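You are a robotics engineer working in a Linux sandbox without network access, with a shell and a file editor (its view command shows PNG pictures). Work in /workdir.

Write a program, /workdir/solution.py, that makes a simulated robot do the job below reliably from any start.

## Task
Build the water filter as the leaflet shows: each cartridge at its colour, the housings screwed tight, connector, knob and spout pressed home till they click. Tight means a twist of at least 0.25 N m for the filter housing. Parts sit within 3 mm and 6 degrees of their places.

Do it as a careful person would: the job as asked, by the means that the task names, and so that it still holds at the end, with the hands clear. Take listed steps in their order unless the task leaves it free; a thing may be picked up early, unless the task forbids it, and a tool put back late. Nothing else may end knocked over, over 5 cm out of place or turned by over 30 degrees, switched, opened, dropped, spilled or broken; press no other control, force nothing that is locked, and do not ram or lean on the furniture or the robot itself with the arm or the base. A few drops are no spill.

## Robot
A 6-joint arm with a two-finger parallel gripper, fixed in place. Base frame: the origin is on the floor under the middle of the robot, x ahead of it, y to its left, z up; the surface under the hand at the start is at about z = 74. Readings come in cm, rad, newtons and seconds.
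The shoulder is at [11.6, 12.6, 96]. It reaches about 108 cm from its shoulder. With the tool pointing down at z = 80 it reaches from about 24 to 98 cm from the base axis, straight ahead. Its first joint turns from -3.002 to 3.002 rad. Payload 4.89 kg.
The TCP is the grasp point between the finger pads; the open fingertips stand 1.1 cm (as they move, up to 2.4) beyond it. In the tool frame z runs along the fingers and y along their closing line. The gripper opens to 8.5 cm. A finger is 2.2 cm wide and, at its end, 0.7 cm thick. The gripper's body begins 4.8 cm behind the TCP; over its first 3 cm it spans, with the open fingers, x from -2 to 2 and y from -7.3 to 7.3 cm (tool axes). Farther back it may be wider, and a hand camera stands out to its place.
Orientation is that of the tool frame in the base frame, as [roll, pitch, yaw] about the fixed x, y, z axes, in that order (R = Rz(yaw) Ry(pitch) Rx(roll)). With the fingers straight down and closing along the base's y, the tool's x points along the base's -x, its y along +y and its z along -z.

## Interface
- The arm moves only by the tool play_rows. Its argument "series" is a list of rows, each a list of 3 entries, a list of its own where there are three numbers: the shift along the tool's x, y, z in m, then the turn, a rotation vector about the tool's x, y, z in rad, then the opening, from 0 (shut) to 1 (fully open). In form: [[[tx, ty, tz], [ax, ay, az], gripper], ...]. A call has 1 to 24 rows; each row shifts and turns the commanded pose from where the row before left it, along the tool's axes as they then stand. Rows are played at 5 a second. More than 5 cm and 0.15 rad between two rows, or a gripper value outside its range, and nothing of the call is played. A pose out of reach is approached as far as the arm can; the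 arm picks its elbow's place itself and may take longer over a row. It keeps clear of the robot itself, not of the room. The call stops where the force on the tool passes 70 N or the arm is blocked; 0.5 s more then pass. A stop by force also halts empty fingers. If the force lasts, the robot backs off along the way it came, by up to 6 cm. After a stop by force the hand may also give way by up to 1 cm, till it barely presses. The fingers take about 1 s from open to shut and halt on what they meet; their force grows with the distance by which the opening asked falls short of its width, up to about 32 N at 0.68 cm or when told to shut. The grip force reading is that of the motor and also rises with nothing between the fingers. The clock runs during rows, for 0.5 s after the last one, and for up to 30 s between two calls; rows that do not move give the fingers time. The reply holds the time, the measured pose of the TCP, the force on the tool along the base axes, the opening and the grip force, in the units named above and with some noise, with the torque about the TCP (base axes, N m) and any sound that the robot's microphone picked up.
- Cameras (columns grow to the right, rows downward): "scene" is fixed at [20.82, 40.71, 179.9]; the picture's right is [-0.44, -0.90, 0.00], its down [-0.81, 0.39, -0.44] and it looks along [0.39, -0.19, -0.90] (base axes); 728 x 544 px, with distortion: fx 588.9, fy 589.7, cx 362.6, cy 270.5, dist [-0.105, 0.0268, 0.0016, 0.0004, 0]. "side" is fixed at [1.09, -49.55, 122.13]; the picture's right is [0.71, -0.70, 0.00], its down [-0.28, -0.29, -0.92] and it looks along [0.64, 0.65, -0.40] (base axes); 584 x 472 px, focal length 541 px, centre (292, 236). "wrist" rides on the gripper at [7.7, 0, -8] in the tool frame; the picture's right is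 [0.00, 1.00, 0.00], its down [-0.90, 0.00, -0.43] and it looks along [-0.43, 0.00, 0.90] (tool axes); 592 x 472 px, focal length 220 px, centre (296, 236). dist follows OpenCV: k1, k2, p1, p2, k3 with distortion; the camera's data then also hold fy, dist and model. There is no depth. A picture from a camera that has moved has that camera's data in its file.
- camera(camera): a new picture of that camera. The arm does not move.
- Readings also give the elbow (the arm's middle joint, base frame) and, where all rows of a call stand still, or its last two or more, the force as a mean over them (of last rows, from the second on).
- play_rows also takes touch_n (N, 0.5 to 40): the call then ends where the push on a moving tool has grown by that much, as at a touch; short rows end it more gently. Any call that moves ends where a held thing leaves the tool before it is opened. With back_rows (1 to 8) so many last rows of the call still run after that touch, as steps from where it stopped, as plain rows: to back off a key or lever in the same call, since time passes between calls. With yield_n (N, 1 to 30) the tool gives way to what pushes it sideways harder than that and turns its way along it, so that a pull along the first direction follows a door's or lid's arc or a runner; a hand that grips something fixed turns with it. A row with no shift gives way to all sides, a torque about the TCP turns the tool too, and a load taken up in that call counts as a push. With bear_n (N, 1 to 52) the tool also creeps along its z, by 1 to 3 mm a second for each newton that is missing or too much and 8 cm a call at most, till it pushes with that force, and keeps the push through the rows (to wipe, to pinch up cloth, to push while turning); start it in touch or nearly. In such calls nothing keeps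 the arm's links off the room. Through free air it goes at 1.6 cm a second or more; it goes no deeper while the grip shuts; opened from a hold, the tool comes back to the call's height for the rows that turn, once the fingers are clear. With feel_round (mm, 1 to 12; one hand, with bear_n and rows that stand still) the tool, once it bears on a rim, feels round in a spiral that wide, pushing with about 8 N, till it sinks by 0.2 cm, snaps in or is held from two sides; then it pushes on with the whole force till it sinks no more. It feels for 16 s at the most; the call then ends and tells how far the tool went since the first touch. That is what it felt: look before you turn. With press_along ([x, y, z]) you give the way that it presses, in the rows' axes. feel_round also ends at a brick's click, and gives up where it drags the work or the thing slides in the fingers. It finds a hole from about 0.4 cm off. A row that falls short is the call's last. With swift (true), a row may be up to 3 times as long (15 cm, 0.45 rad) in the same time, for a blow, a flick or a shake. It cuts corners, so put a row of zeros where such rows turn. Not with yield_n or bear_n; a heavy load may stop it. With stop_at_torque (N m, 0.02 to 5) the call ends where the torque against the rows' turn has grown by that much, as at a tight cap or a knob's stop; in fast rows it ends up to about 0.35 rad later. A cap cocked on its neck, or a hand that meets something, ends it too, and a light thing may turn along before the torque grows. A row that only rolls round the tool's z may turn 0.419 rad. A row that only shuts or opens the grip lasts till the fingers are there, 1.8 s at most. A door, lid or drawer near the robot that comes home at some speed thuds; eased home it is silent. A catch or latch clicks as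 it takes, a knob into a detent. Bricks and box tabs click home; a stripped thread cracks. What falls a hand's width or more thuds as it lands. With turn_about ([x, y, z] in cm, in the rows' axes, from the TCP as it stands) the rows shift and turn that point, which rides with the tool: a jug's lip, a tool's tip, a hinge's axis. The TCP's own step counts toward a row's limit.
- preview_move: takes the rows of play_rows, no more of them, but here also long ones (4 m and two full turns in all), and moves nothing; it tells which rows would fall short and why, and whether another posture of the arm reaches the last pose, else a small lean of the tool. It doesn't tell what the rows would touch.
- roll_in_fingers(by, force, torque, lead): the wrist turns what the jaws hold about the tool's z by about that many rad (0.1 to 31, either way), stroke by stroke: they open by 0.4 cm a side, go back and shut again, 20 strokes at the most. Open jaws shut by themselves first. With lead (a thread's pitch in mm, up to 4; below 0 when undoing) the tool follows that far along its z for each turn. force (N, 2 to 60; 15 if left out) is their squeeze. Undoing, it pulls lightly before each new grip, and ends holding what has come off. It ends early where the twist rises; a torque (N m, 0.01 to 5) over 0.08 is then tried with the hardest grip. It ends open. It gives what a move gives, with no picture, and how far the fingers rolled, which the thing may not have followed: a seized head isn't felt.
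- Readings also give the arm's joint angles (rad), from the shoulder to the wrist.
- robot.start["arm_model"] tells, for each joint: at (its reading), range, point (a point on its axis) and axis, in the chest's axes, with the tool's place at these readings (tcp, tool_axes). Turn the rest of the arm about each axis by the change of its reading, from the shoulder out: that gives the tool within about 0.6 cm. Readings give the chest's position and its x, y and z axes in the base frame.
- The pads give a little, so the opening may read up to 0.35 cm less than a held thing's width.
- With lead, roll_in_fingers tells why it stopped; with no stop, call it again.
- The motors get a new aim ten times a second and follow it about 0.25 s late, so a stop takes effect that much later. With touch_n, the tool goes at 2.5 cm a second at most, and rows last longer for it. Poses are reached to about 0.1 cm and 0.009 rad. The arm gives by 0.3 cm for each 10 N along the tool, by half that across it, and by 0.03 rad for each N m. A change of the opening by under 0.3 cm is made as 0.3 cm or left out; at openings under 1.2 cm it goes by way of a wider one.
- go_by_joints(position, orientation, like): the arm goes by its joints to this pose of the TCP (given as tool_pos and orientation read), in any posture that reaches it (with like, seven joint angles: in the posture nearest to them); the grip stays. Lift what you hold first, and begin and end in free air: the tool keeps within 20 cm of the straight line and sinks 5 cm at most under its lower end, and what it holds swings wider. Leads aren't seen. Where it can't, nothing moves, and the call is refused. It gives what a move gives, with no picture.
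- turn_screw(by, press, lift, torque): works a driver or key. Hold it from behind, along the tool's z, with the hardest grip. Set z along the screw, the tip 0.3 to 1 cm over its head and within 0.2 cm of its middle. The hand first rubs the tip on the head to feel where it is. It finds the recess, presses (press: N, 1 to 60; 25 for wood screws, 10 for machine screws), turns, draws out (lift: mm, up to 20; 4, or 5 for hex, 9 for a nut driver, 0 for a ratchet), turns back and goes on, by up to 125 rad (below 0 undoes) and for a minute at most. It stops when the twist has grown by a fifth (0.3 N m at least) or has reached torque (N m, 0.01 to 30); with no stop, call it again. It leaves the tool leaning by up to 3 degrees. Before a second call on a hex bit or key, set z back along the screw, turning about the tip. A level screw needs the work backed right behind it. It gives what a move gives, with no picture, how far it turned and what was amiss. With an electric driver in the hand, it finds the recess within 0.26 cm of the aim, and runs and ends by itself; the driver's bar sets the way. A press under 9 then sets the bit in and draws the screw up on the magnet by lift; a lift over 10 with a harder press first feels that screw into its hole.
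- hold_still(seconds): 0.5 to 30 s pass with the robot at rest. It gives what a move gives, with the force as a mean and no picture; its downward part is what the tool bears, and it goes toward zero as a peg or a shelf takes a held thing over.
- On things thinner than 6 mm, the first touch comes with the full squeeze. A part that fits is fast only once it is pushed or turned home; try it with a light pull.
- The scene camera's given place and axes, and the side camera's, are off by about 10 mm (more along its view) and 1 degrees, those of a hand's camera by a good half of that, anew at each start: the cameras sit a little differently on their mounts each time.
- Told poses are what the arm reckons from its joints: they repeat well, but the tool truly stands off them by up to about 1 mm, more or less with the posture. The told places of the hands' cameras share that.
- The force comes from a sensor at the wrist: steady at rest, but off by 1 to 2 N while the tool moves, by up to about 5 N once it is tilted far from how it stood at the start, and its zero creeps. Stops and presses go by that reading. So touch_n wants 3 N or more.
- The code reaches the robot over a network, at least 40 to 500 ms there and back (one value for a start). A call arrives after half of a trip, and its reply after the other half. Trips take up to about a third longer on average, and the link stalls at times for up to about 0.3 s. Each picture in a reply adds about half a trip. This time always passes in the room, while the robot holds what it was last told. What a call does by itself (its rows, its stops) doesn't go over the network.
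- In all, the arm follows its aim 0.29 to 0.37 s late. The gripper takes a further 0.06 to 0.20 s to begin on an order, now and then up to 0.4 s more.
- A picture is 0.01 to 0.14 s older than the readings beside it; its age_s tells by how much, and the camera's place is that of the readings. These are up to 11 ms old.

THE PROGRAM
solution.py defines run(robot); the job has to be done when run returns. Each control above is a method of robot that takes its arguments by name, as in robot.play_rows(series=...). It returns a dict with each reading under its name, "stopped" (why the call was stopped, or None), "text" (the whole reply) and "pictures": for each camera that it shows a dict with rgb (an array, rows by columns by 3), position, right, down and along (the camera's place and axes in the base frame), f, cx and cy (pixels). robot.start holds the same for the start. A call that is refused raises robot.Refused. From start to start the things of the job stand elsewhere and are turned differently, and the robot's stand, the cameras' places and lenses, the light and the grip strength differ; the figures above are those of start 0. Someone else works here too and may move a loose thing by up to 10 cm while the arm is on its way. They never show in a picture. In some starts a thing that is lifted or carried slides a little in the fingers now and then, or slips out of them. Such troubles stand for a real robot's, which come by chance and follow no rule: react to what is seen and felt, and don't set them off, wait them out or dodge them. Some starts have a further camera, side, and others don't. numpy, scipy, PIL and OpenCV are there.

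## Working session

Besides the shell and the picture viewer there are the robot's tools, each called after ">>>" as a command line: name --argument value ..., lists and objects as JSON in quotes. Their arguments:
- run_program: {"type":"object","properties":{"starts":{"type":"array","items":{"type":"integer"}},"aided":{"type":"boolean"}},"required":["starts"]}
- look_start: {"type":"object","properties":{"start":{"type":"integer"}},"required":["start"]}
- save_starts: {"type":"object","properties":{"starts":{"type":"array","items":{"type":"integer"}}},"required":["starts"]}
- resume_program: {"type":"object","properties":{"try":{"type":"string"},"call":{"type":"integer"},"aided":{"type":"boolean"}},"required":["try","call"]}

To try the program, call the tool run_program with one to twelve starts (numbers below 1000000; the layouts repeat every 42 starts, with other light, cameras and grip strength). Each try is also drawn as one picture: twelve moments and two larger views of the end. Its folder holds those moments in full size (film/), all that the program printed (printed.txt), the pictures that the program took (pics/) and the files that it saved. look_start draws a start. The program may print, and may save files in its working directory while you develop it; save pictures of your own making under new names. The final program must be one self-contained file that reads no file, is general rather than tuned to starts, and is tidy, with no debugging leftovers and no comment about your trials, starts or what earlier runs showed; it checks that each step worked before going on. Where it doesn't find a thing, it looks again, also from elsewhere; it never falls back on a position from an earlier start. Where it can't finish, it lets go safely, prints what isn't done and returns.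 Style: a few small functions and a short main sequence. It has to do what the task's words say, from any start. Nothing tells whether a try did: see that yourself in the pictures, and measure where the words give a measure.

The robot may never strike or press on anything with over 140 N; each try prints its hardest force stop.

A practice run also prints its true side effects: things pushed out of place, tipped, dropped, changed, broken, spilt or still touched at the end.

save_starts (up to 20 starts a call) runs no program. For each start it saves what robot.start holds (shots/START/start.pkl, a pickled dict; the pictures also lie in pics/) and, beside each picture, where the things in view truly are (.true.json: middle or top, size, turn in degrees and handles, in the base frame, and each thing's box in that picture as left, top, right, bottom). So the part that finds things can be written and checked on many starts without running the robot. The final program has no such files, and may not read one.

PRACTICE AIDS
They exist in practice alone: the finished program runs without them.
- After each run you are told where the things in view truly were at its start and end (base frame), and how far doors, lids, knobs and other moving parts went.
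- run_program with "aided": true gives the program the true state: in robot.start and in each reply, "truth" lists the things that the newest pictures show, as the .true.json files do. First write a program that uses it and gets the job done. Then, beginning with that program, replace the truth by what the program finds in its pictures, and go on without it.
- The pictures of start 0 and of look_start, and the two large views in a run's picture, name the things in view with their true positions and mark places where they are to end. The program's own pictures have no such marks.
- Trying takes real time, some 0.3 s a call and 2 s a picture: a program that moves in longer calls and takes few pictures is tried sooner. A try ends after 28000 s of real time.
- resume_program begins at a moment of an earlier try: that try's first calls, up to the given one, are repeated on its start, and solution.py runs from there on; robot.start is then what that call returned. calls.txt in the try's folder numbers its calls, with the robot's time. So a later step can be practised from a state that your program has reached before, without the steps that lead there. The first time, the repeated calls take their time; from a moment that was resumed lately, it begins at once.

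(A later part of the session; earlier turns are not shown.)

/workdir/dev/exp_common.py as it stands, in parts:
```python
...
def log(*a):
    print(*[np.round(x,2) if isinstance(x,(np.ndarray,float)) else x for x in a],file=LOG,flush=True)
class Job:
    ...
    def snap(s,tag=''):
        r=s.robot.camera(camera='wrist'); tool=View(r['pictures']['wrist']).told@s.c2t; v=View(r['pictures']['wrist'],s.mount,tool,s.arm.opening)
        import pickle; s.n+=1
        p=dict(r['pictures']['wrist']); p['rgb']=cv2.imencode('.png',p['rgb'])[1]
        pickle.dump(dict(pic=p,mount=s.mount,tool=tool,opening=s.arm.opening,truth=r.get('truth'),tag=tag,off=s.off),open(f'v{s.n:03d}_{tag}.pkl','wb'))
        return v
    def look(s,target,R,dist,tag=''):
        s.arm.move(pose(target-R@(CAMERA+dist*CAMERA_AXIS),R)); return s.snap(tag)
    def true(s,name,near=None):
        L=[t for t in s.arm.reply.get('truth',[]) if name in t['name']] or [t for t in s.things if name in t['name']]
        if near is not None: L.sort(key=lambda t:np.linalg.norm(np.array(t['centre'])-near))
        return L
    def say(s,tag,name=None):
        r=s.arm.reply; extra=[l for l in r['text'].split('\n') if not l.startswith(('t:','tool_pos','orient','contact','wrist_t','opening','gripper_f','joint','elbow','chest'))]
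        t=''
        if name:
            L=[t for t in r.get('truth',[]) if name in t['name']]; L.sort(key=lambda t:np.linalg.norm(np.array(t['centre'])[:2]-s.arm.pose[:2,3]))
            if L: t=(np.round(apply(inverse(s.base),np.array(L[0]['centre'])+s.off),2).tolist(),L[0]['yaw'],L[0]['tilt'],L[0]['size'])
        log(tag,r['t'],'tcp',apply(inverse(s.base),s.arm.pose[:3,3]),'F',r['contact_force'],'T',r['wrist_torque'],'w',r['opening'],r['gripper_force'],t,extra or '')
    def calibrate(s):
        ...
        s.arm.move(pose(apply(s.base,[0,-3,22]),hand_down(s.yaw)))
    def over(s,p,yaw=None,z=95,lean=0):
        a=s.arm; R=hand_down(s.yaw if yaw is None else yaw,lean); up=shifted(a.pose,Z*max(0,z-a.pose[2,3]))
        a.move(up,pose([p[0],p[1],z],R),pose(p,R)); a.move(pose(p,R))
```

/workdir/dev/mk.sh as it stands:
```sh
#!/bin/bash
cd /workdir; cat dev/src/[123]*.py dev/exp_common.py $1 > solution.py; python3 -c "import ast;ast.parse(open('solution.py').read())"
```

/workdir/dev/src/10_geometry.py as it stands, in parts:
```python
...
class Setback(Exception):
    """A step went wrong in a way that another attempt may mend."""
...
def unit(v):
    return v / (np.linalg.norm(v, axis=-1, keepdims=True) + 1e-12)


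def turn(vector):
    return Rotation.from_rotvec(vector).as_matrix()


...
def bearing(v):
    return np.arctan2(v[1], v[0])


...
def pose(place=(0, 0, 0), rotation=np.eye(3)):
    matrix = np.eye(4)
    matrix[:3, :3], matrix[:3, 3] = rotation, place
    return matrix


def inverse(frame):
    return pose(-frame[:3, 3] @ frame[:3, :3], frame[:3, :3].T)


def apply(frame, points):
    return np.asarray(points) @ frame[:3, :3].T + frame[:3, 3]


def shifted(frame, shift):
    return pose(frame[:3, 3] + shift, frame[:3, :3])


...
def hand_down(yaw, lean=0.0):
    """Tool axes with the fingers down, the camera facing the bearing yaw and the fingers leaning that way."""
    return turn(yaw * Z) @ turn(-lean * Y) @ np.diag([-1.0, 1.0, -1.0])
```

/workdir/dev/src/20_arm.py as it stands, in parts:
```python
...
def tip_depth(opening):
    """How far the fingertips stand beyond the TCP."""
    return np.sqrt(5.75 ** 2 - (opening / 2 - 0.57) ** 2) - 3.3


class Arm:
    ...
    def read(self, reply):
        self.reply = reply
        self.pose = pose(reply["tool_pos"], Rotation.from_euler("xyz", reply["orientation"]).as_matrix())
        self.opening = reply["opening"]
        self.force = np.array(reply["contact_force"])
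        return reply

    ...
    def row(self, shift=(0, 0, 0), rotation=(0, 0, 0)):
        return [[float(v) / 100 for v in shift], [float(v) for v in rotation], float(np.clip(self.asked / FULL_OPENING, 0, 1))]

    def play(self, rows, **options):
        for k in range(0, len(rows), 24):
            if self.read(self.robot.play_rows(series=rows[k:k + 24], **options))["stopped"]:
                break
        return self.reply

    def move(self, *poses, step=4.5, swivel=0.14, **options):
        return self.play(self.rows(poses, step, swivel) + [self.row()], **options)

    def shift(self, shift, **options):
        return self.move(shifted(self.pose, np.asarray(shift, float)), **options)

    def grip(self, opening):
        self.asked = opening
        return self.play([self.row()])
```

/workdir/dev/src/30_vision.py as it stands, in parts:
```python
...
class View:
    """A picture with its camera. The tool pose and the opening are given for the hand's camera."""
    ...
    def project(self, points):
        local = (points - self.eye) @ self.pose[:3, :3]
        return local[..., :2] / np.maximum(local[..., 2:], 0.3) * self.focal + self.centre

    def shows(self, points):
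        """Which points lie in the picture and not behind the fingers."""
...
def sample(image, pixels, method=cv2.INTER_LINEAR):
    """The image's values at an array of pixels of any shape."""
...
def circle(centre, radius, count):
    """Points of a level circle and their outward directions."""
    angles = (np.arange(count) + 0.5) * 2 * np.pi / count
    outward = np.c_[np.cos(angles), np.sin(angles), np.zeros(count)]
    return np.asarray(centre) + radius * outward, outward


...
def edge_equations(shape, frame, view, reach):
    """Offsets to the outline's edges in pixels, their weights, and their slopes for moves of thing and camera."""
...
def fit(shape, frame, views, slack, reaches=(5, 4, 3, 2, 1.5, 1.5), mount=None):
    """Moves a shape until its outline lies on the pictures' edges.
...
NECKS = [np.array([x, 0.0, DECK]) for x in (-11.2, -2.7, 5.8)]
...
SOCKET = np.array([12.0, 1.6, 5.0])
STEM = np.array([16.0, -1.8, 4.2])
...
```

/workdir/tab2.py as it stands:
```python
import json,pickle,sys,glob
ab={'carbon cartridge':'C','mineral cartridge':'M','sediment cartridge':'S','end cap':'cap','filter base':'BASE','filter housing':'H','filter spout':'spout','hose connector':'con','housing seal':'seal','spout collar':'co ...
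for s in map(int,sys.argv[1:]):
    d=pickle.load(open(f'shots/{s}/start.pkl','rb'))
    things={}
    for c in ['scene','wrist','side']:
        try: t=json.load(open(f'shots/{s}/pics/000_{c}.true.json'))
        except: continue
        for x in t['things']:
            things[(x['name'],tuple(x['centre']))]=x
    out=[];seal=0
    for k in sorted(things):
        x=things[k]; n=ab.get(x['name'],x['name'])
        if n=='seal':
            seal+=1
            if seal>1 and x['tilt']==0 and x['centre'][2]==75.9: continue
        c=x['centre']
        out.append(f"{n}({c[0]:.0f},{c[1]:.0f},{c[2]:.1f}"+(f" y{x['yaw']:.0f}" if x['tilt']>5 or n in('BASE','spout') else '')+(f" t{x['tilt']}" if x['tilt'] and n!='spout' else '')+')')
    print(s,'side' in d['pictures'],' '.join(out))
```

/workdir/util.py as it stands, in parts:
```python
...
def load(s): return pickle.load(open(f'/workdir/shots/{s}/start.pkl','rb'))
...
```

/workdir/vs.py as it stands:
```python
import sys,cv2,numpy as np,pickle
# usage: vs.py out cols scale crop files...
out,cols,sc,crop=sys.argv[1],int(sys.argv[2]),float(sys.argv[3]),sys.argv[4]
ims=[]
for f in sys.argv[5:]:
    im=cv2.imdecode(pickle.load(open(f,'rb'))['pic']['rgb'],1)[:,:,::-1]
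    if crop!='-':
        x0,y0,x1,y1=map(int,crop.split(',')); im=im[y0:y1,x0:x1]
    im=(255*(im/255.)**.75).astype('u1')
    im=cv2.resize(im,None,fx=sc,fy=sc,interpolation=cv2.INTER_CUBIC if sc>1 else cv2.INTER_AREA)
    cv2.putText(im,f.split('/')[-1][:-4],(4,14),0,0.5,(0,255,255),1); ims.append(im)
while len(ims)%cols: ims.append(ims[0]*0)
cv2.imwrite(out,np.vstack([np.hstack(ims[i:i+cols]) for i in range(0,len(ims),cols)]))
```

View /workdir/pics/a.png

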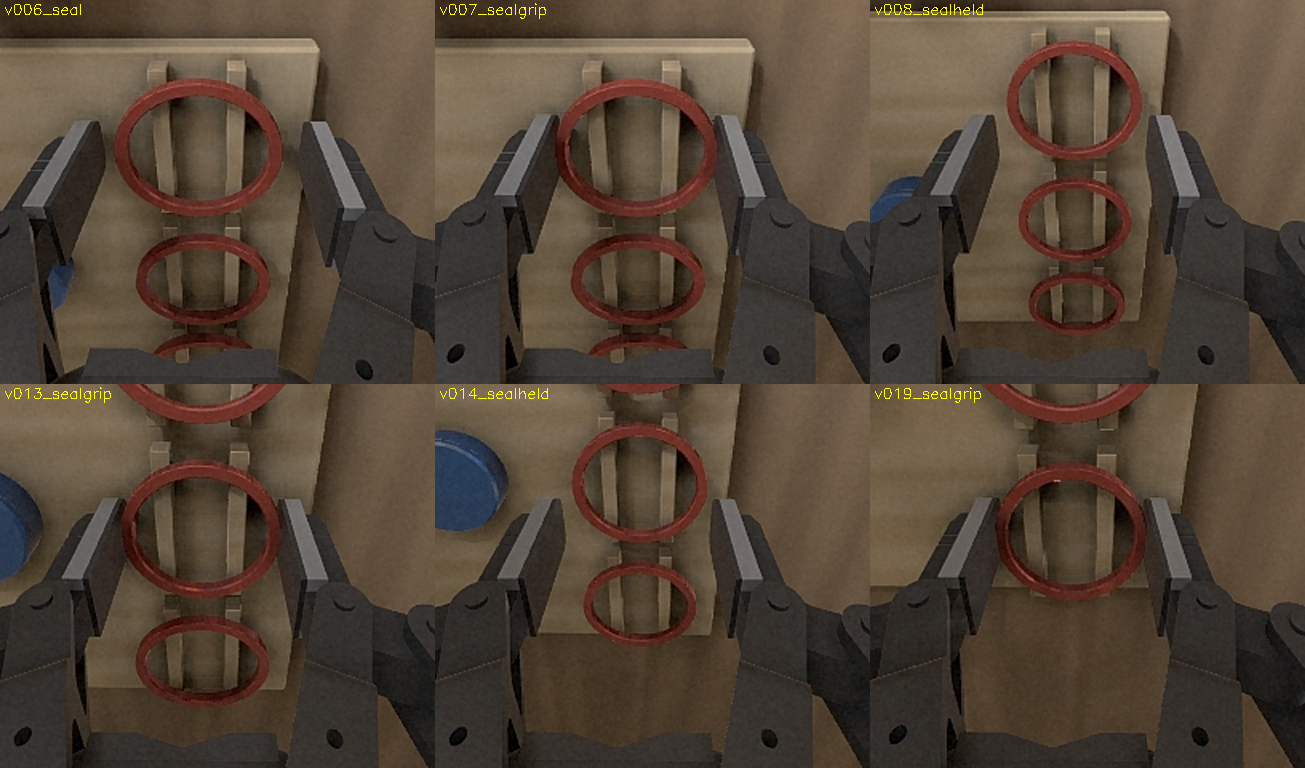

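```bash
cd /workdir; R=runs/009_start31; python3 vs.py pics/a.png 3 0.9 - $R/v054* $R/v055* $R/v056* $R/v057* $R/v058* $R/v060*
```

```text
(no output)
```

View /workdir/pics/a.png

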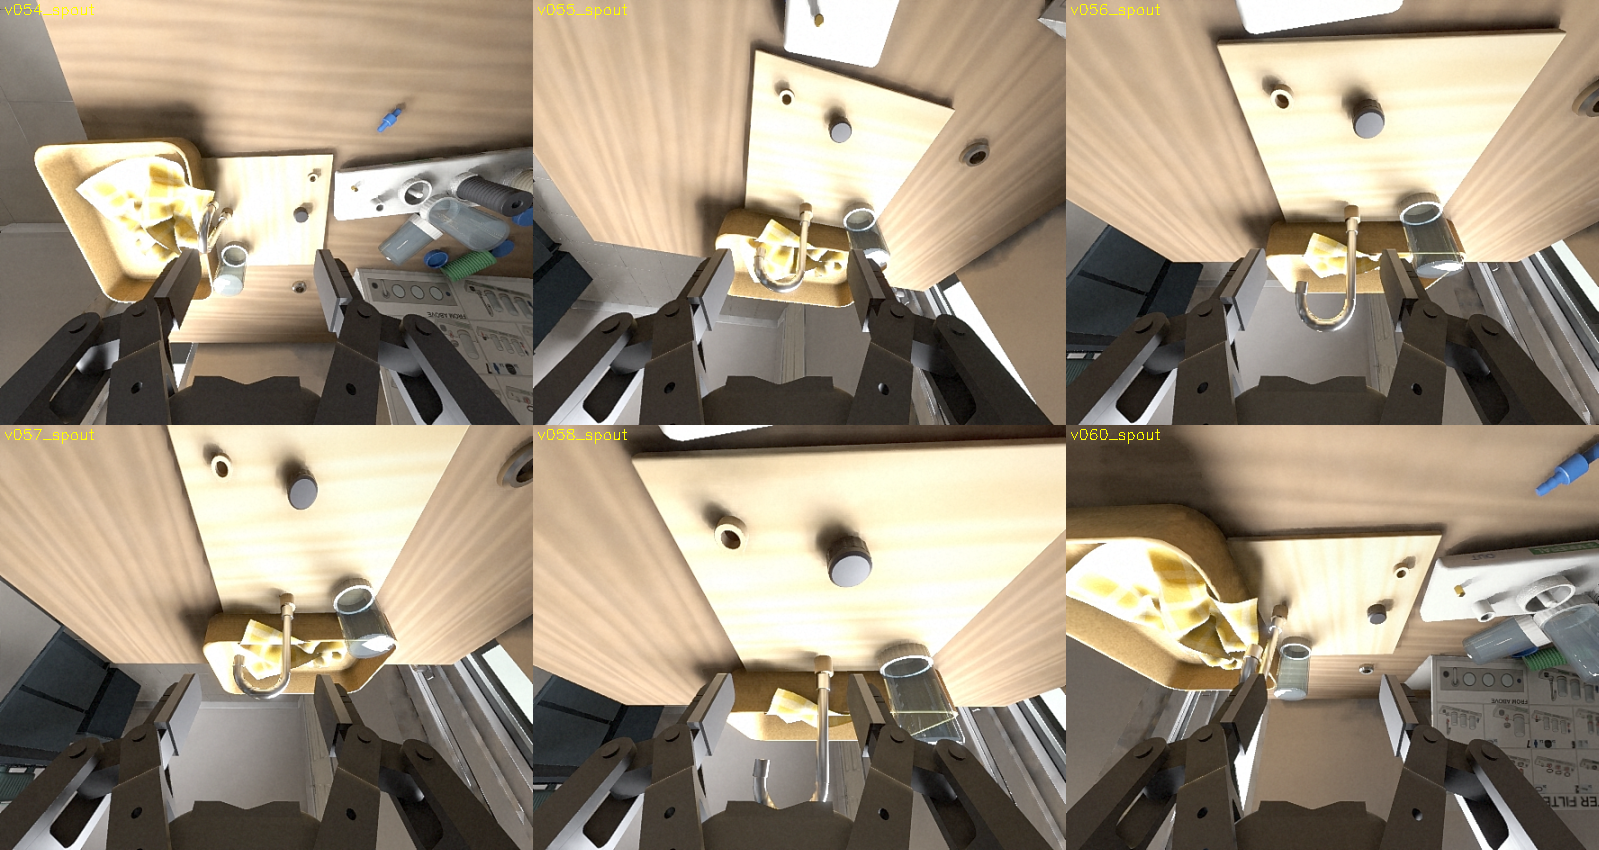

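```bash
cd /workdir; cat >> dev/src/30_vision.py <<'EOF'


class Lathe:
    """A round part: cylinders (bottom, top, radius) stacked along z, and bores (z, radius) in its end faces."""

    def __init__(self, pieces, bores=(), spacing=0.25):
        self.pieces, self.spacing = np.array(pieces, float), spacing
        self.bottom, self.top, self.radius = self.pieces[:, 0].min(), self.pieces[:, 1].max(), self.pieces[:, 2].max()
        rims = [(z, r) for bottom, top, r in pieces for z in (bottom, top)
                if not any(low <= z <= high and wider > r for low, high, wider in pieces)]
        rings = [circle(z * Z, r, int(2 * np.pi * r / spacing) + 4) for z, r in rims + list(bores)]
        self.rim_points, self.rim_outward = (np.vstack(v) for v in zip(*rings))
        self.heights = np.concatenate([np.arange(bottom + spacing / 2, top, spacing) for bottom, top, _ in pieces])
        self.radii = np.concatenate([[r] * len(np.arange(bottom + spacing / 2, top, spacing)) for bottom, top, r in pieces])

    def hides(self, points, eye, margin=-0.02):
        """Which points the part covers as seen from the eye, all in the part's frame."""
        ray = eye - points
        a = (ray[:, :2] ** 2).sum(1)[:, None] + 1e-9
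        b = (ray[:, :2] * points[:, :2]).sum(1)[:, None] / a
        square = b ** 2 - ((points[:, :2] ** 2).sum(1)[:, None] - (self.pieces[:, 2] + margin) ** 2) / a
        root = np.sqrt(np.maximum(square, 0))
        low, high = ((self.pieces[:, k] + sign * margin - points[:, 2:]) / (ray[:, 2:] + 1e-9) for k, sign in ((0, -1), (1, 1)))
        enter = np.maximum(np.maximum(-b - root, np.minimum(low, high)), 0)
        leave = np.minimum(np.minimum(-b + root, np.maximum(low, high)), 1)
        return (enter < leave).any(1)

    def outline(self, eye):
        graze = np.arccos(np.minimum(self.radii / (np.hypot(*eye[:2]) + 1e-9), 1))
        angles = bearing(eye) + np.r_[graze, -graze]
        sides = np.c_[np.cos(angles), np.sin(angles), 0 * angles]
        points = np.vstack([self.rim_points, sides * np.tile(self.radii, 2)[:, None] + np.outer(np.tile(self.heights, 2), Z)])
        tangents = np.vstack([np.cross(Z, self.rim_outward), np.tile(Z, (len(sides), 1))])
        seen = ~self.hides(points, eye)
        return points[seen], tangents[seen], np.vstack([self.rim_outward, sides])[seen], np.zeros(seen.sum())


class Tube:
    """A bent tube, given by points on its middle line."""

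    def __init__(self, line, radius):
        self.line, self.radius, self.tangents = line, radius, unit(np.gradient(line, axis=0))

    def outline(self, eye):
        across = np.cross(self.tangents, unit(eye - self.line))
        seen = np.tile(np.linalg.norm(across, axis=1) > 0.35, 2)
        outward = np.vstack([unit(across), -unit(across)])
        points = np.tile(self.line, (2, 1)) + self.radius * outward
        return points[seen], np.tile(self.tangents, (2, 1))[seen], outward[seen], np.zeros(seen.sum())
EOF
cat > dev/off.py <<'EOF'
import sys,glob,pickle,os
sys.path.insert(0,'/workdir')
for f in sorted(glob.glob('/workdir/dev/src/[123]*.py')): exec(open(f).read())
np.set_printoptions(suppress=True,precision=3,linewidth=170)
def loadv(f):
    d=pickle.load(open(f,'rb')); p=dict(d['pic']); p['rgb']=cv2.imdecode(p['rgb'],1)
    v=View(p,d['mount'],d['tool'],d['opening']); v.truth=d.get('truth'); v.off=d.get('off'); v.name=f; v.d=d; return v
def loadr(run,*ns): return [loadv(glob.glob(f'/workdir/runs/{run}/v{n:03d}_*.pkl')[0]) for n in ns]
def tru(v,name,near=None):
    L=[t for t in v.truth if name in t['name']]
    if near is not None: L.sort(key=lambda t:np.linalg.norm(np.array(t['centre'])-near))
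    return L
def onz(v,px,z):
    d=v.pose[:3,:3]@np.r_[(np.array(px)-v.centre)/v.focal,1]; return v.eye+d*(z-v.eye[2])/d[2]
def tri(vs,pxs):
    A=np.zeros((3,3));b=np.zeros(3)
    for v,px in zip(vs,pxs):
        d=unit(v.pose[:3,:3]@np.r_[(np.array(px)-v.centre)/v.focal,1]); M=np.eye(3)-np.outer(d,d); A+=M; b+=M@v.eye
    return np.linalg.solve(A,b)
def crop(v,items,size=400,pad=12,dots=True,gamma=.7):
    P=[apply(f,s.outline(apply(inverse(f),v.eye))[0]) for s,f in items]; P=np.vstack(P); px=v.project(P)
    c=(px.max(0)+px.min(0))/2; h=(px.max(0)-px.min(0)).max()/2+pad; k=size/(2*h)
    M=np.array([[k,0,size/2-k*c[0]],[0,k,size/2-k*c[1]]])
    im=cv2.warpAffine((255*(v.rgb/255.)**gamma).astype('u1'),M,(size,size),flags=cv2.INTER_CUBIC)[:,:,::-1].copy()
    if dots:
        for p,ok in zip(px,v.shows(P)):
            if ok: cv2.circle(im,tuple(np.round((M@np.r_[p,1])*16).astype(int).tolist()),14,(0,255,255),-1,cv2.LINE_AA,4)
    return im
def sheet(ims,cols,out='/workdir/pics/a.png'):
    ims=list(ims)
    while len(ims)%cols: ims.append(ims[0]*0)
    cv2.imwrite(out,np.vstack([np.hstack(ims[i:i+cols]) for i in range(0,len(ims),cols)]))
def dimfit(make,p0,sd,cases,slack,reaches=(4,3,2,2,1.5,1.5,1.2)):
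    """cases: list of [frame, views]; alternates pose and dimensions jointly by finite differences"""
    p=np.array(p0,float); sd=np.array(sd,float); f0=[c[0].copy() for c in cases]; tot=np.zeros(len(p)+6*len(cases))
    S=np.diag(1/np.square(np.r_[sd,np.concatenate([c[2] if len(c)>2 else slack for c in cases])]))
    from scipy.spatial import cKDTree
    for reach in reaches:
        sh=make(p); shs=[make(p+0.01*e) for e in np.eye(len(p))]; O=[];W=[];J=[]
        for ci,c in enumerate(cases):
            f=c[0]
            for v in c[1]:
                eye=apply(inverse(f),v.eye); P,T,Ou,pol=sh.outline(eye); seen=v.shows(apply(f,P))
                if seen.sum()<5: continue
                o,w,sl=edge_equations(sh,f,v,reach); P=P[seen]; mv=sl[:,:3]@f[:3,:3]
                j=np.zeros((len(o),len(tot))); j[:,len(p)+6*ci:len(p)+6*ci+6]=sl[:,:6]
                for k,s2 in enumerate(shs):
                    P2,T2=s2.outline(eye)[:2]; d,ix=cKDTree(np.c_[P2,T2]).query(np.c_[P,T[seen]]); D=P2[ix]-P; D-=T2[ix]*(D*T2[ix]).sum(1)[:,None]
                    j[:,k]=np.where(np.linalg.norm(D,axis=1)<0.025,(D*mv).sum(1)/0.01,0)
                O.append(o);W.append(w);J.append(j)
        O,W,J=map(np.concatenate,(O,W,J)); ch=np.zeros(len(tot))
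        for sc in np.array([1,.5,.3,.3])*reach:
            t=.5*W/(1+((O-J@ch)/sc)**2)**2; H=J.T@(J*t[:,None])+S; ch=np.linalg.solve(H,J.T@(t*O)-S@tot)
        tot+=ch; p=p+ch[:len(p)]
        for ci,c in enumerate(cases):
            d=ch[len(p)+6*ci:][:6]; c[0]=pose(c[0][:3,3]+d[:3],turn(d[3:])@c[0][:3,:3])
    print('dims',p,'sd',np.sqrt(np.diag(np.linalg.inv(H)))[:len(p)],'match',round(np.mean(W*(abs(O-J@ch)<.9)),2))
    return p
EOF
cat > dev/m1.py <<'EOF'
from off import *
V=loadr('009_start31',*range(54,62))
k=tri([V[2],V[3],V[4]],[np.array(p)/.9 for p in [(1368-1066,122),(302,496-425),(851-533,570-425)]]); print(k)
mk=lambda p:Lathe([(0,p[0],p[1])])
c=[[pose([k[0],k[1],75]),V[:7]]]; p=dimfit(mk,[k[2]-75,1.25],[.3,.2],c,[.5,.5,.01,.001,.001,.001]); print(c[0][0][:3,3])
ims=[crop(v,[(mk(p),c[0][0])],300,dots=d) for v in (V[2],V[4]) for d in (0,1)]
h=tri([V[2],V[3],V[4]],[np.array(p)/.9 for p in [(1281-1066,99),(221,467-425),(731-533,536-425)]]); print(h)
mh=lambda p:Lathe([(0,p[0],p[1])],[(p[0],p[2])])
c=[[pose([h[0],h[1],75]),V[:7]]]; p=dimfit(mh,[h[2]-75,.85,.55],[.3,.2,.2],c,[.5,.5,.01,.001,.001,.001]); print(c[0][0][:3,3])
ims+=[crop(v,[(mh(p),c[0][0])],300,dots=d) for v in (V[4],) for d in (0,1)]
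sheet(ims,6)
t=tru(V[2],'filter spout')[0]; print(t,V[2].off)
def ms(p):
    H,R,drop,r=p
    a=np.linspace(0,np.pi,36)
    line=np.vstack([[[0,0,z] for z in np.linspace(3,H-.3,36)],np.c_[0*a,-R+R*np.cos(a),H+R*np.sin(a)],[[0,-2*R,H-drop*k/5] for k in range(1,6)]])
    return Tube(line,r)
b=tri([V[2],V[3],V[4],V[1]],[np.array(p)/.9 for p in [(1352-1066,216),(287,603-425),(824-533,672-425),(806-533,212)]]); print(b)
f=pose([b[0],b[1],75],turn(np.radians(t['yaw'])*Z))
c=[[f,V]]; p=dimfit(ms,[12.6,3,1.2,.5],[1,.3,.3,.1],c,[.5,.5,.01,.1,.1,.2],(9,9,7,6,5,4,3,2,2,1.5)); print(c[0][0])
sheet([crop(v,[(ms(p),c[0][0])],400,dots=1) for v in V],4,'/workdir/pics/b.png')
EOF
cd dev; python3 m1.py
```

```text
[ 60.011 -21.048  75.998]
dims [1.645 1.212] sd [0.047 0.011] match 0.71
[ 59.858 -20.843  75.001]
[ 52.651 -19.108  75.658]
dims [0.977 0.893 0.53 ] sd [0.032 0.011 0.014] match 0.76
[ 52.706 -19.15   75.001]
{'name': 'filter spout', 'centre': [56.5, -34.5, 82.8], 'size': [1.6, 7.2, 16.1], 'yaw': -99.0, 'tilt': 5, 'foot_top_z': [74.6, 91.1]} [-0.041 -0.183 -0.023]
[ 59.609 -34.085  77.123]
dims [11.996  3.33   1.2    0.25 ] sd [0.05  0.021 0.3   0.009] match 0.54
[[ -0.23    0.971   0.064  58.886]
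 [ -0.973  -0.23    0.004 -34.887]
 [  0.019  -0.062   0.998  75.   ]
 [  0.      0.      0.      1.   ]]
```

View /workdir/pics/a.png

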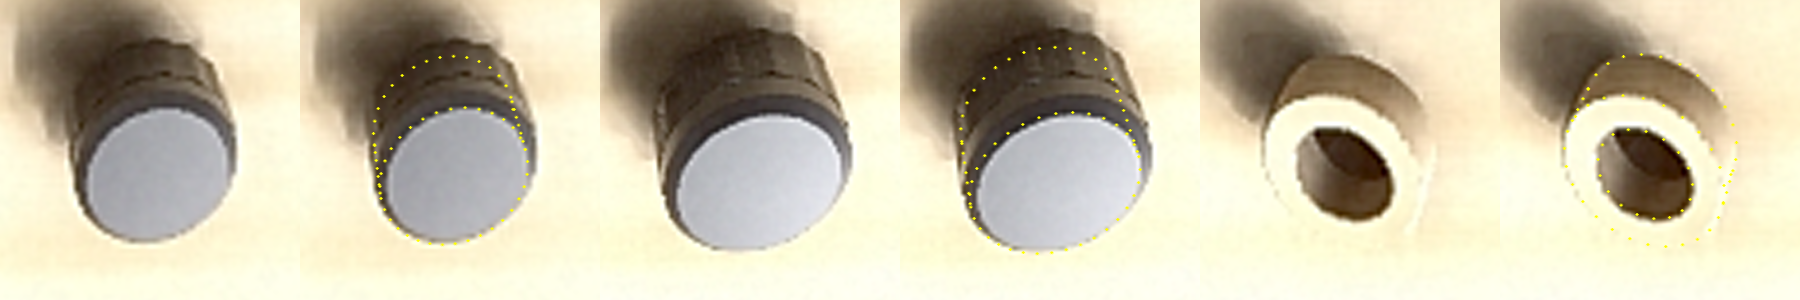

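View /workdir/pics/b.png

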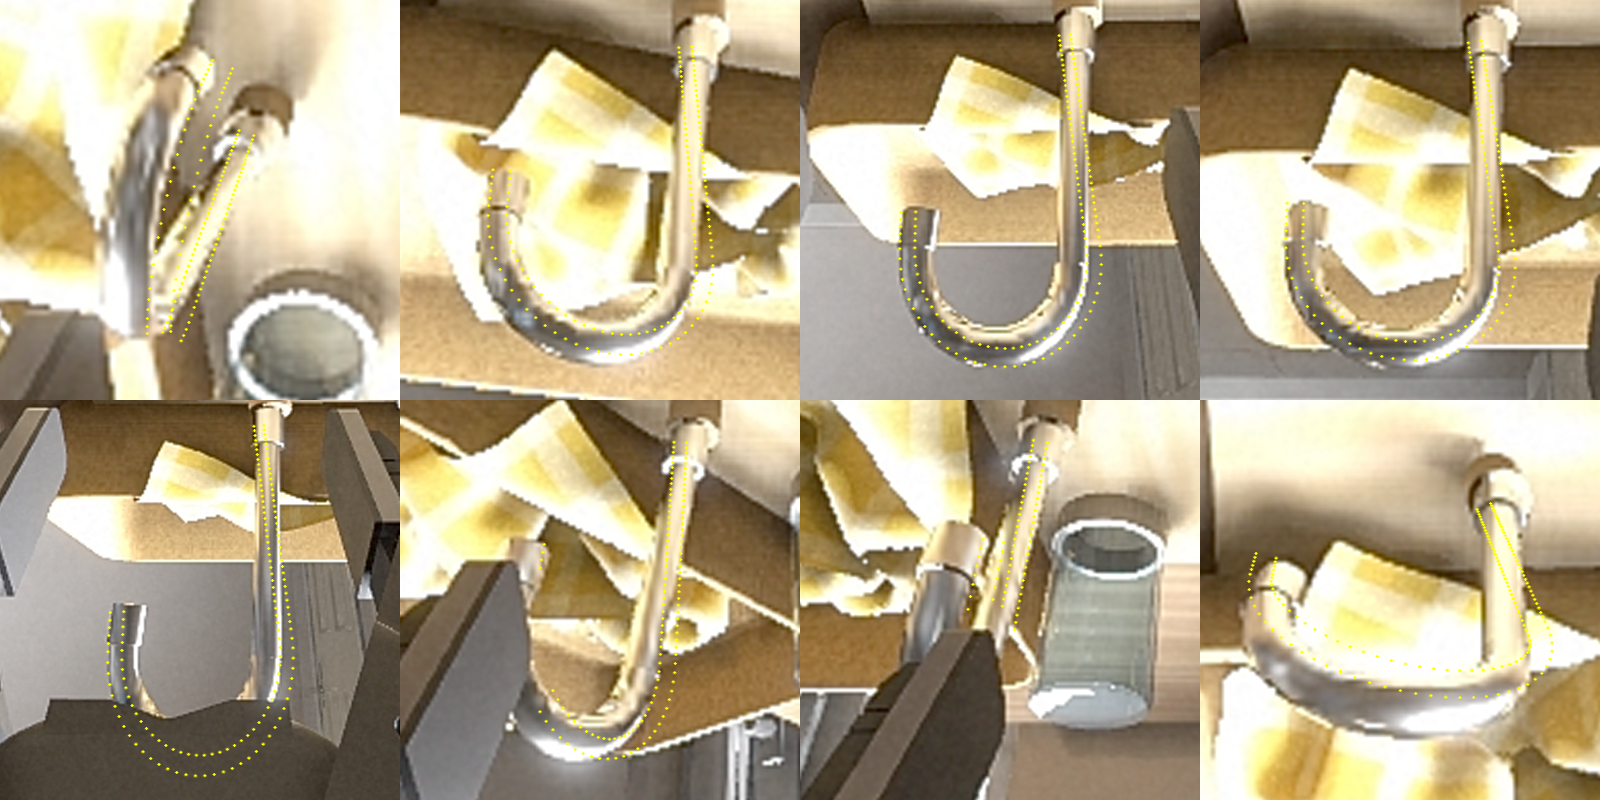

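```bash
cd /workdir/dev; cat > m1.py <<'EOF'
from off import *
V=loadr('009_start31',*range(54,62))
mk=lambda p:Lathe([(0,p[0],p[1]),(p[0],p[2],p[3])])
c=[[pose([59.86,-20.84,75]),V[:7]]]; p=dimfit(mk,[1.75,1.35,2.0,1.15],[.3,.2,.3,.2],c,[.5,.5,.01,.001,.001,.001],(3,2,2,1.5,1.5,1.2)); print(c[0][0][:3,3])
ims=[crop(v,[(mk(p),c[0][0])],300,dots=d) for v in (V[0],V[4],V[6]) for d in (0,1)]
t=tru(V[2],'filter spout')[0]
class U:
    def __init__(s,*a): s.a=a
    def outline(s,eye): return [np.concatenate(x) for x in zip(*(k.outline(eye) for k in s.a))]
def ms(p):
    H,R,drop,r,z0,z1,r1=p
    a=np.linspace(0,np.pi,36)
    line=np.vstack([[[0,0,z] for z in np.linspace(z1+.2,H-.3,36)],np.c_[0*a,-R+R*np.cos(a),H+R*np.sin(a)],[[0,-2*R,H-drop*k/5] for k in range(1,6)]])
    return U(Tube(line,r),Lathe([(z0,z1,r1)]))
R=turn(np.radians(t['yaw'])*Z)@turn(np.radians(4.5)*X)
f=pose(np.array(t['centre'])+V[0].off-R@[0,-2.8,8.05],R); print(f[:3,3])
p=[12.6,2.9,1.5,.55,1.3,2.8,.8]
c=[[f,V]]
p=dimfit(ms,p,[.1,.1,.01,.03,.3,.3,.02],c,[.1,.1,.05,.02,.02,.02],(4,3,2,2,1.5)); print(c[0][0])
sheet([crop(v,[(ms(p),c[0][0])],400,dots=1,pad=18) for v in V],4,'/workdir/pics/b.png')
ims+=[crop(v,[(Lathe([(0,4,1)]),c[0][0])],300,dots=0,pad=3) for v in V[1:7]]
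sheet(ims,6)
EOF
python3 m1.py
```

```text
dims [1.629 1.336 1.829 1.145] sd [0.031 0.008 0.033 0.009] match 0.92
[ 59.86  -20.702  75.   ]
[ 59.839 -35.218  74.972]
dims [12.617  2.795  1.5    0.574  1.766  2.847  0.796] sd [0.051 0.015 0.01  0.006 0.092 0.07  0.015] match 0.74
[[ -0.152   0.985  -0.079  59.849]
 [ -0.988  -0.153  -0.007 -35.092]
 [ -0.019   0.077   0.997  74.991]
 [  0.      0.      0.      1.   ]]
```

View /workdir/pics/a.png

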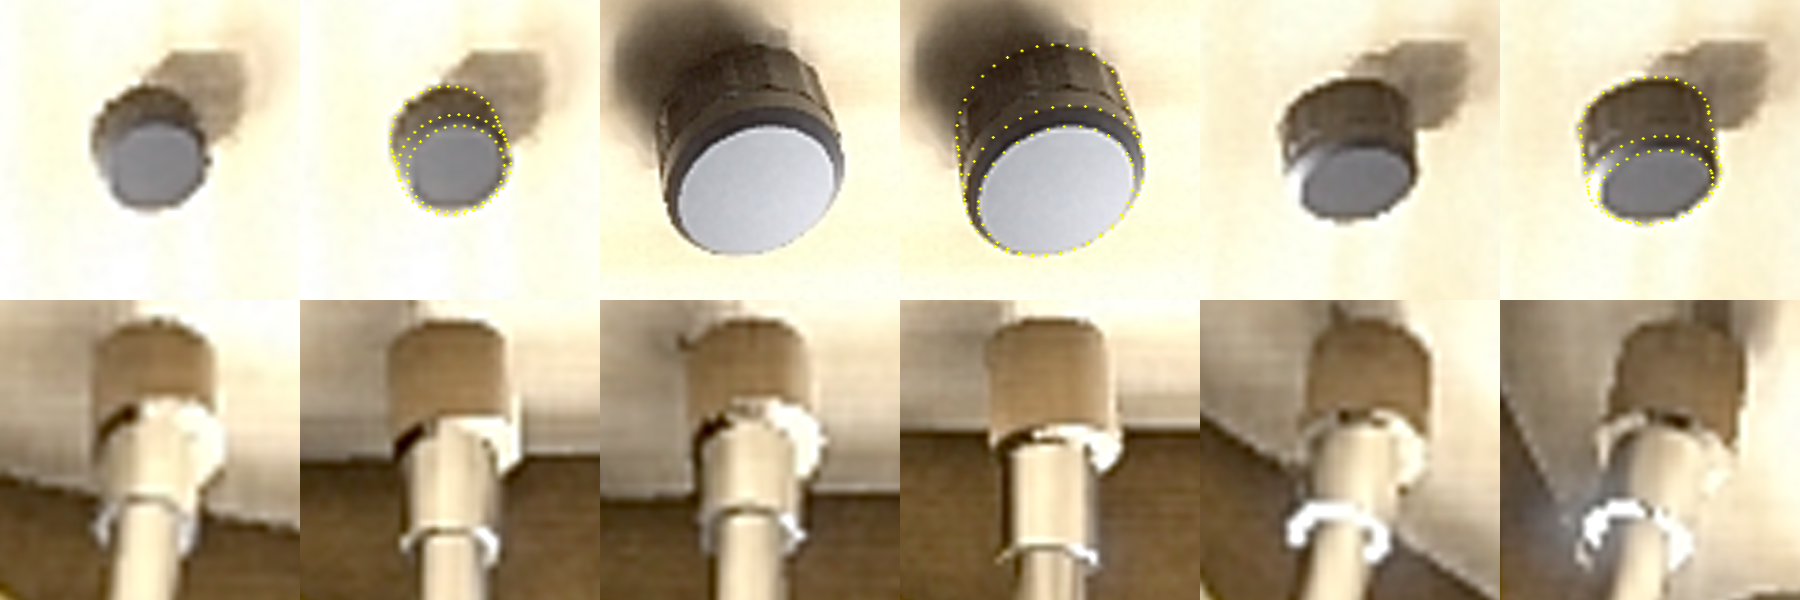

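View /workdir/pics/b.png

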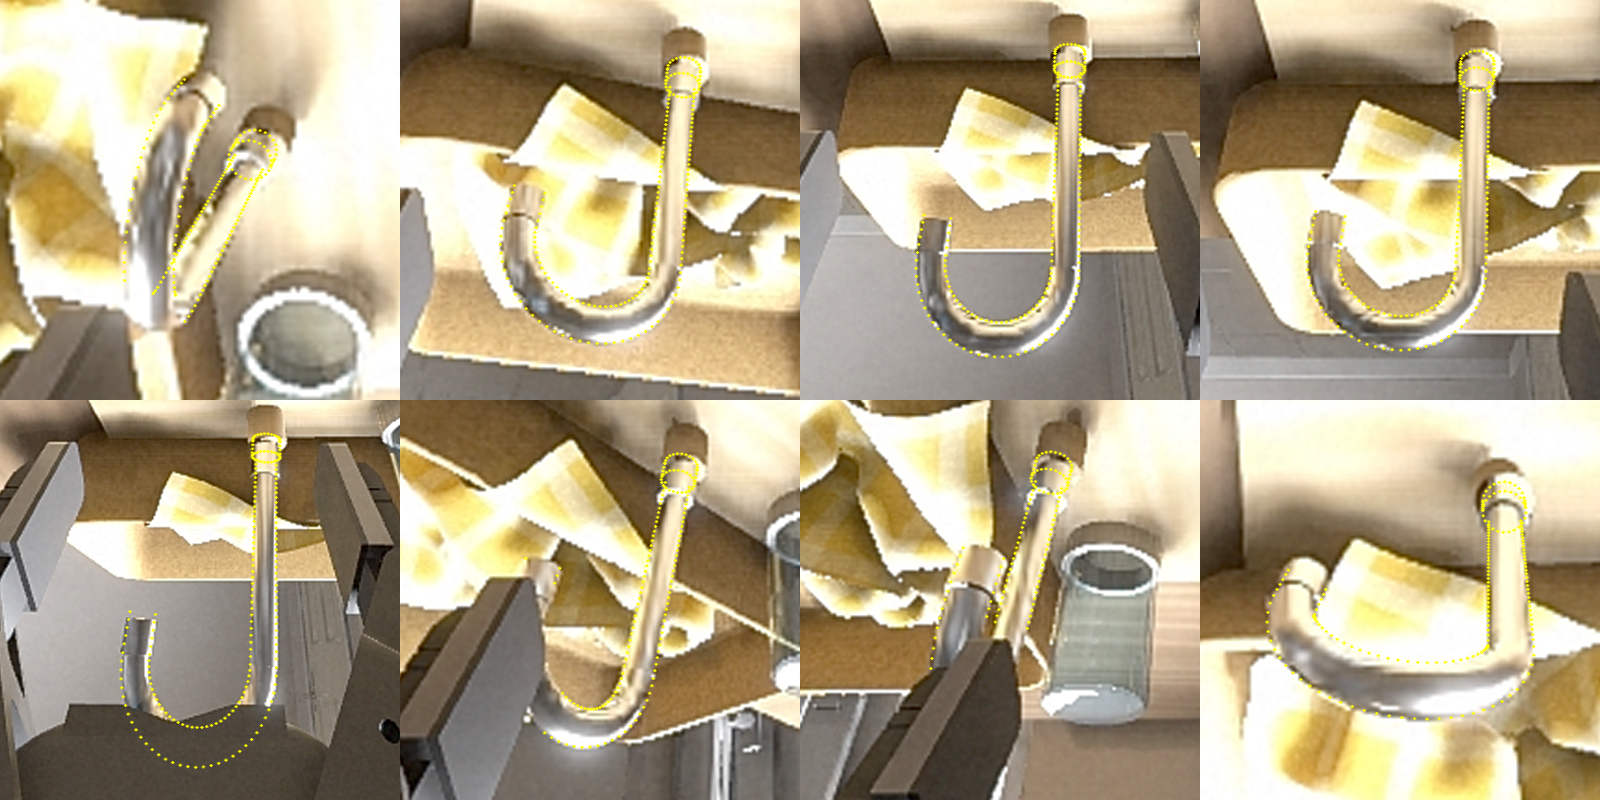

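```bash
cd /workdir; python3 tab2.py 31 12 23
python3 - <<'EOF'
import re
s=open('/workdir/dev/exp_common.py').read()
i=s.index("    def over(")
s=s[:i]+'''    def go(s,*P,**k):
        s.arm.move(*P,**k)
        if s.arm.reply['stopped']:
            s.say('STOP')
            if 'left the tool' in s.arm.reply['stopped']: s.arm.move(P[-1],**k)
            else: raise Setback('stop')
    def over(s,p,yaw=None,z=95,lean=0,R=None):
        a=s.arm; R=hand_down(s.yaw if yaw is None else yaw,lean) if R is None else R; up=shifted(a.pose,Z*max(0,z-a.pose[2,3]))
        s.go(up); s.go(pose([p[0],p[1],max(z,up[2,3])],R)); s.go(pose(p,R)); s.go(pose(p,R))
    def at(s,name,near=None): return np.array(s.true(name,near)[0]['centre'])+s.off
'''
open('/workdir/dev/exp_common.py','w').write(s)
EOF
cat > dev/e3.py <<'EOF'
def expA(j):
    a=j.arm; robot=j.robot
    seals=sorted([np.array(t['centre'])+j.off for t in j.things if 'seal' in t['name']],key=lambda c:c[1])
    for i,c in enumerate(seals):
        a.grip(2.0); R=hand_down(j.yaw); d=R[:,1]*2.45
        j.over(c+d+Z*(tip_depth(1)-0.15),z=90); j.say('at','seal'); j.snap('seal')
        a.grip(0); j.say('grip','seal'); j.snap('sealgrip')
        j.go(shifted(a.pose,Z*3)); j.say('lift','seal'); j.snap('sealheld')
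        held=inverse(a.pose)@pose(j.at('seal',a.pose[:3,3])); log('held',held[:3,3])
        n=apply(j.base,NECKS[i]+1.6*Z)
        tilt=turn(R[:,0]*(0,0.17,0)[i]); 
        if (tilt@-d)[2]>0: tilt=tilt.T
        goal=pose(n+Z*(0.2-(0,0.4,0)[i])+(0,0,0.12)[i]*R[:,0],tilt)@inverse(held)
        j.over(goal[:3,3]+Z*1.2,z=88,R=goal[:3,:3]); j.say('over','seal'); j.snap('sealover')
        a.shift(-Z*1.6,step=0.2,touch_n=3); j.say('down','seal'); j.snap('sealdown')
        a.grip(1.5); j.say('open','seal')
        j.go(shifted(a.pose,Z*4)); j.say('up','seal'); j.snap('sealdone')
    for i,name in enumerate(('sediment','carbon','mineral')):
        c=np.array([t for t in j.things if name in t['name']][0]['centre'])+j.off
        a.grip(5.5); yaw=np.pi/2
        j.over(c+Z*3.5,yaw,z=96); a.grip(0); j.say('grip',name)
        n=apply(j.base,NECKS[i])
        j.over(n+Z*(7.75+3.2),yaw,z=96); j.say('over',name)
        a.shift(-Z*3.6,step=0.4,touch_n=6); j.say('down',name)
        a.grip(5.5); j.go(shifted(a.pose,Z*6)); j.say('up',name)
    caps=[np.array(t['centre'])+j.off for t in j.things if 'cap' in t['name']]
    for i,c in enumerate(caps):
        a.grip(6); yaw=0
        j.over(c+Z*(tip_depth(4.4)-0.4),yaw,z=97); a.grip(0); j.say('grip','cap')
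        held=j.at('cap',a.pose[:3,3])-a.pose[:3,3]
        n=apply(j.base,NECKS[i])
        j.over(n+Z*(8.5+1.2)-held,yaw,z=97); j.say('over','cap'); j.snap('capheld')
        a.shift(-Z*2.2,step=0.3,touch_n=(4,10,20)[i]); j.say('down','cap')
        a.grip(6); j.go(shifted(a.pose,Z*4)); j.say('up','cap'); j.snap('capdone')
    hs=[np.array(t['centre'])+j.off for t in j.things if 'filter housing' in t['name']]
    for i,c in enumerate(hs):
        a.grip(7); yaw=np.pi/2
        j.over(c+Z*4.0,yaw,z=102); a.grip(0); j.say('grip','filter housing')
        held=j.at('filter housing',a.pose[:3,3])-a.pose[:3,3]
        n=apply(j.base,NECKS[i])
        j.over(n+Z*(4.9+10)-held,yaw,z=102); j.say('over','filter housing'); j.snap('housingheld')
        a.shift(-Z*10,step=0.5,touch_n=6); j.say('down','filter housing'); j.snap('housingdown')
        if i==0:
            for k in range(5):
                a.read(robot.roll_in_fingers(by=3,force=25,torque=0.4,lead=3)); j.say('roll','filter housing')
        else:
            for k in range(5):
                for q in range(3):
                    a.play([a.row(rotation=(0,0,0.25))]*4,bear_n=(0,5,10)[i],stop_at_torque=0.35); j.say('turn','filter housing')
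                    if a.reply['stopped']: break
                if a.reply['stopped'] or k==4: break
                a.grip(6.2); j.go(pose(a.pose[:3,3],hand_down(yaw))); a.grip(0)
        a.grip(6.2); j.go(shifted(a.pose,Z*8)); j.say('up','filter housing'); j.snap('housingdone'); a.move(pose(a.pose[:3,3],hand_down(0)))
def press(j,name,steps=(5,10,15,20,28,36)):
    a=j.arm
    for f in steps:
        a.shift(-Z*2.5,step=0.25,touch_n=f); j.say('press %d'%f,name)
        if 'click' in a.reply['text']: break
def expB(j):
    a=j.arm; robot=j.robot
    sp=[t for t in j.things if 'filter spout' in t['name']][0]
    Rs=turn(np.radians(sp['yaw'])*Z)@turn(np.radians(4.4)*X); foot=np.array(sp['centre'])+j.off-Rs@[0,-2.8,8.05]
    j.go(shifted(a.pose,Z*(102-a.pose[2,3])))
    g=foot+j.base[:3,:3]@[-12,0,0]; V=[j.look(g,hand_down(j.yaw+y,l),d,'knob') for y,l,d in [(0,-.4,30),(-1.2,-.1,26),(0.6,0,26)]]
    G=np.stack(np.meshgrid(np.arange(-7,7,.2),np.arange(-7,7,.2),[0.]),-1).reshape(-1,3)+[g[0],g[1],76]
    sc=sum(sample(cv2.blur(v.image.mean(2),(11,11)),v.project(G)) for v in V); k=G[sc.argmin()]
    KN=Lathe([(0,1.63,1.33),(1.63,1.83,1.15)])
    f,m,_=fit(KN,pose([k[0],k[1],75]),V,[.5,.5,.02,.001,.001,.001]); log('knob',f[:3,3],m)
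    a.grip(4.5); j.over(f[:3,3]+Z*(0.5+tip_depth(2.6)),z=98); a.grip(0); j.say('grip')
    n=apply(j.base,STEM); j.over(n+Z*(0.5+0.5+tip_depth(2.6)),z=98); j.snap('knobheld'); j.say('over')
    press(j,None); j.snap('knobdown'); a.grip(4.5); j.go(shifted(a.pose,Z*6)); j.snap('knobdone')
    for name,nm in (('hose connector','con'),('spout collar','col')):
        t=[t for t in j.things if name in t['name']][0]; c=np.array(t['centre'])+j.off; log(t); a.grip(8.5)
        j.over(c+Z*18,z=100)
        for y,l,d in [(0,-.3,20),(-1.3,-.1,17),(1.3,-.1,17),(0,0,15),(-2.2,0,15)]: j.look(c,hand_down(j.yaw+y,l),d,nm)
    a.grip(5); j.over(c+Z*(tip_depth(3.3)-0.4),z=90); a.grip(0); j.say('grip','collar')
    held=j.at('collar')-a.pose[:3,3]; n=apply(j.base,SOCKET)
    j.over(n+Z*1.0-held,z=98); j.say('over','collar'); j.snap('colheld')
    a.shift(-Z*3,step=0.3,touch_n=5); j.say('down','collar'); a.grip(4.5); j.go(shifted(a.pose,Z*6)); j.say('up','collar'); j.snap('coldone')
    S=pose(foot,Rs); held=pose([0,-0.5,12.6],hand_down(np.pi/2)); g=S@held
    a.grip(4); j.over(g[:3,3]+Rs[:,2]*8,z=102,R=g[:3,:3]); j.snap('spout'); j.go(g); j.go(g); j.snap('spoutat'); a.grip(0); j.say('grip','filter spout')
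    j.go(shifted(a.pose,Rs[:,2]*3)); j.say('lift','filter spout'); j.snap('spoutheld')
    g=j.base@pose(SOCKET+Z*0.6)@held
    j.over(g[:3,3],z=104,R=g[:3,:3]); j.say('over','filter spout'); j.snap('spoutover')
    press(j,'filter spout'); j.snap('spoutdown'); a.grip(4); j.go(shifted(a.pose,Z*8)); j.say('up','filter spout')
    for y,l,d in [(-1.3,.3,26),(0,.3,26)]: j.look(apply(j.base,SOCKET+3*Z),hand_down(j.yaw+y,l),d,'done')
def run(robot):
    j=Job(robot); j.calibrate()
    (expA if abs(j.base[1,3]-13.7)<1 else expB)(j)
EOF
dev/mk.sh dev/e3.py
```

```text
31 True C(69,40,79.2) cap(61,46,75.6) cap(68,52,75.6) cap(83,47,74.6) BASE(59,14,76.6 y-97) H(69,-27,79.9) H(69,-20,79.9) H(69,-12,79.9) spout(56,-28,82.9 y-90) con(44,-8,74.9 y-39 t90) seal(53,40,75.9) M(74,62,78.2) S(72,46,79.2) col(80,-19,74.6)
12 True C(63,39,79.2) cap(49,5,74.6) cap(61,46,75.6) cap(71,66,74.6) BASE(60,14,76.6 y-91) H(69,-27,79.9) H(69,-20,79.9) H(69,-12,79.9) spout(56,-28,82.9 y-90) con(53,-8,75.9 y-117 t90) seal(53,40,75.9) M(61,60,78.2) S(67,47,79.2) col(36,-8,74.6)
23 True C(83,9,78.2) cap(54,7,74.6) cap(76,26,75.6) cap(79,47,74.6) BASE(73,-6,76.6 y-89) H(84,-47,79.9) H(84,-40,79.9) H(84,-32,79.9) spout(71,-48,82.9 y-90) con(63,-28,74.9 y177 t90) seal(68,20,75.9) M(78,33,79.2) S(91,25,78.2) col(62,-14,74.6)
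```

```bash
cd /workdir; sed -i 's/abs(j.base\[1,3\]-13.7)<1/j.yaw<-0.08/; s/pose(\[0,-0.5,12.6\]/pose([0,-0.75,13.9]/' dev/e3.py; dev/mk.sh dev/e3.py
```

```text
(no output)
```

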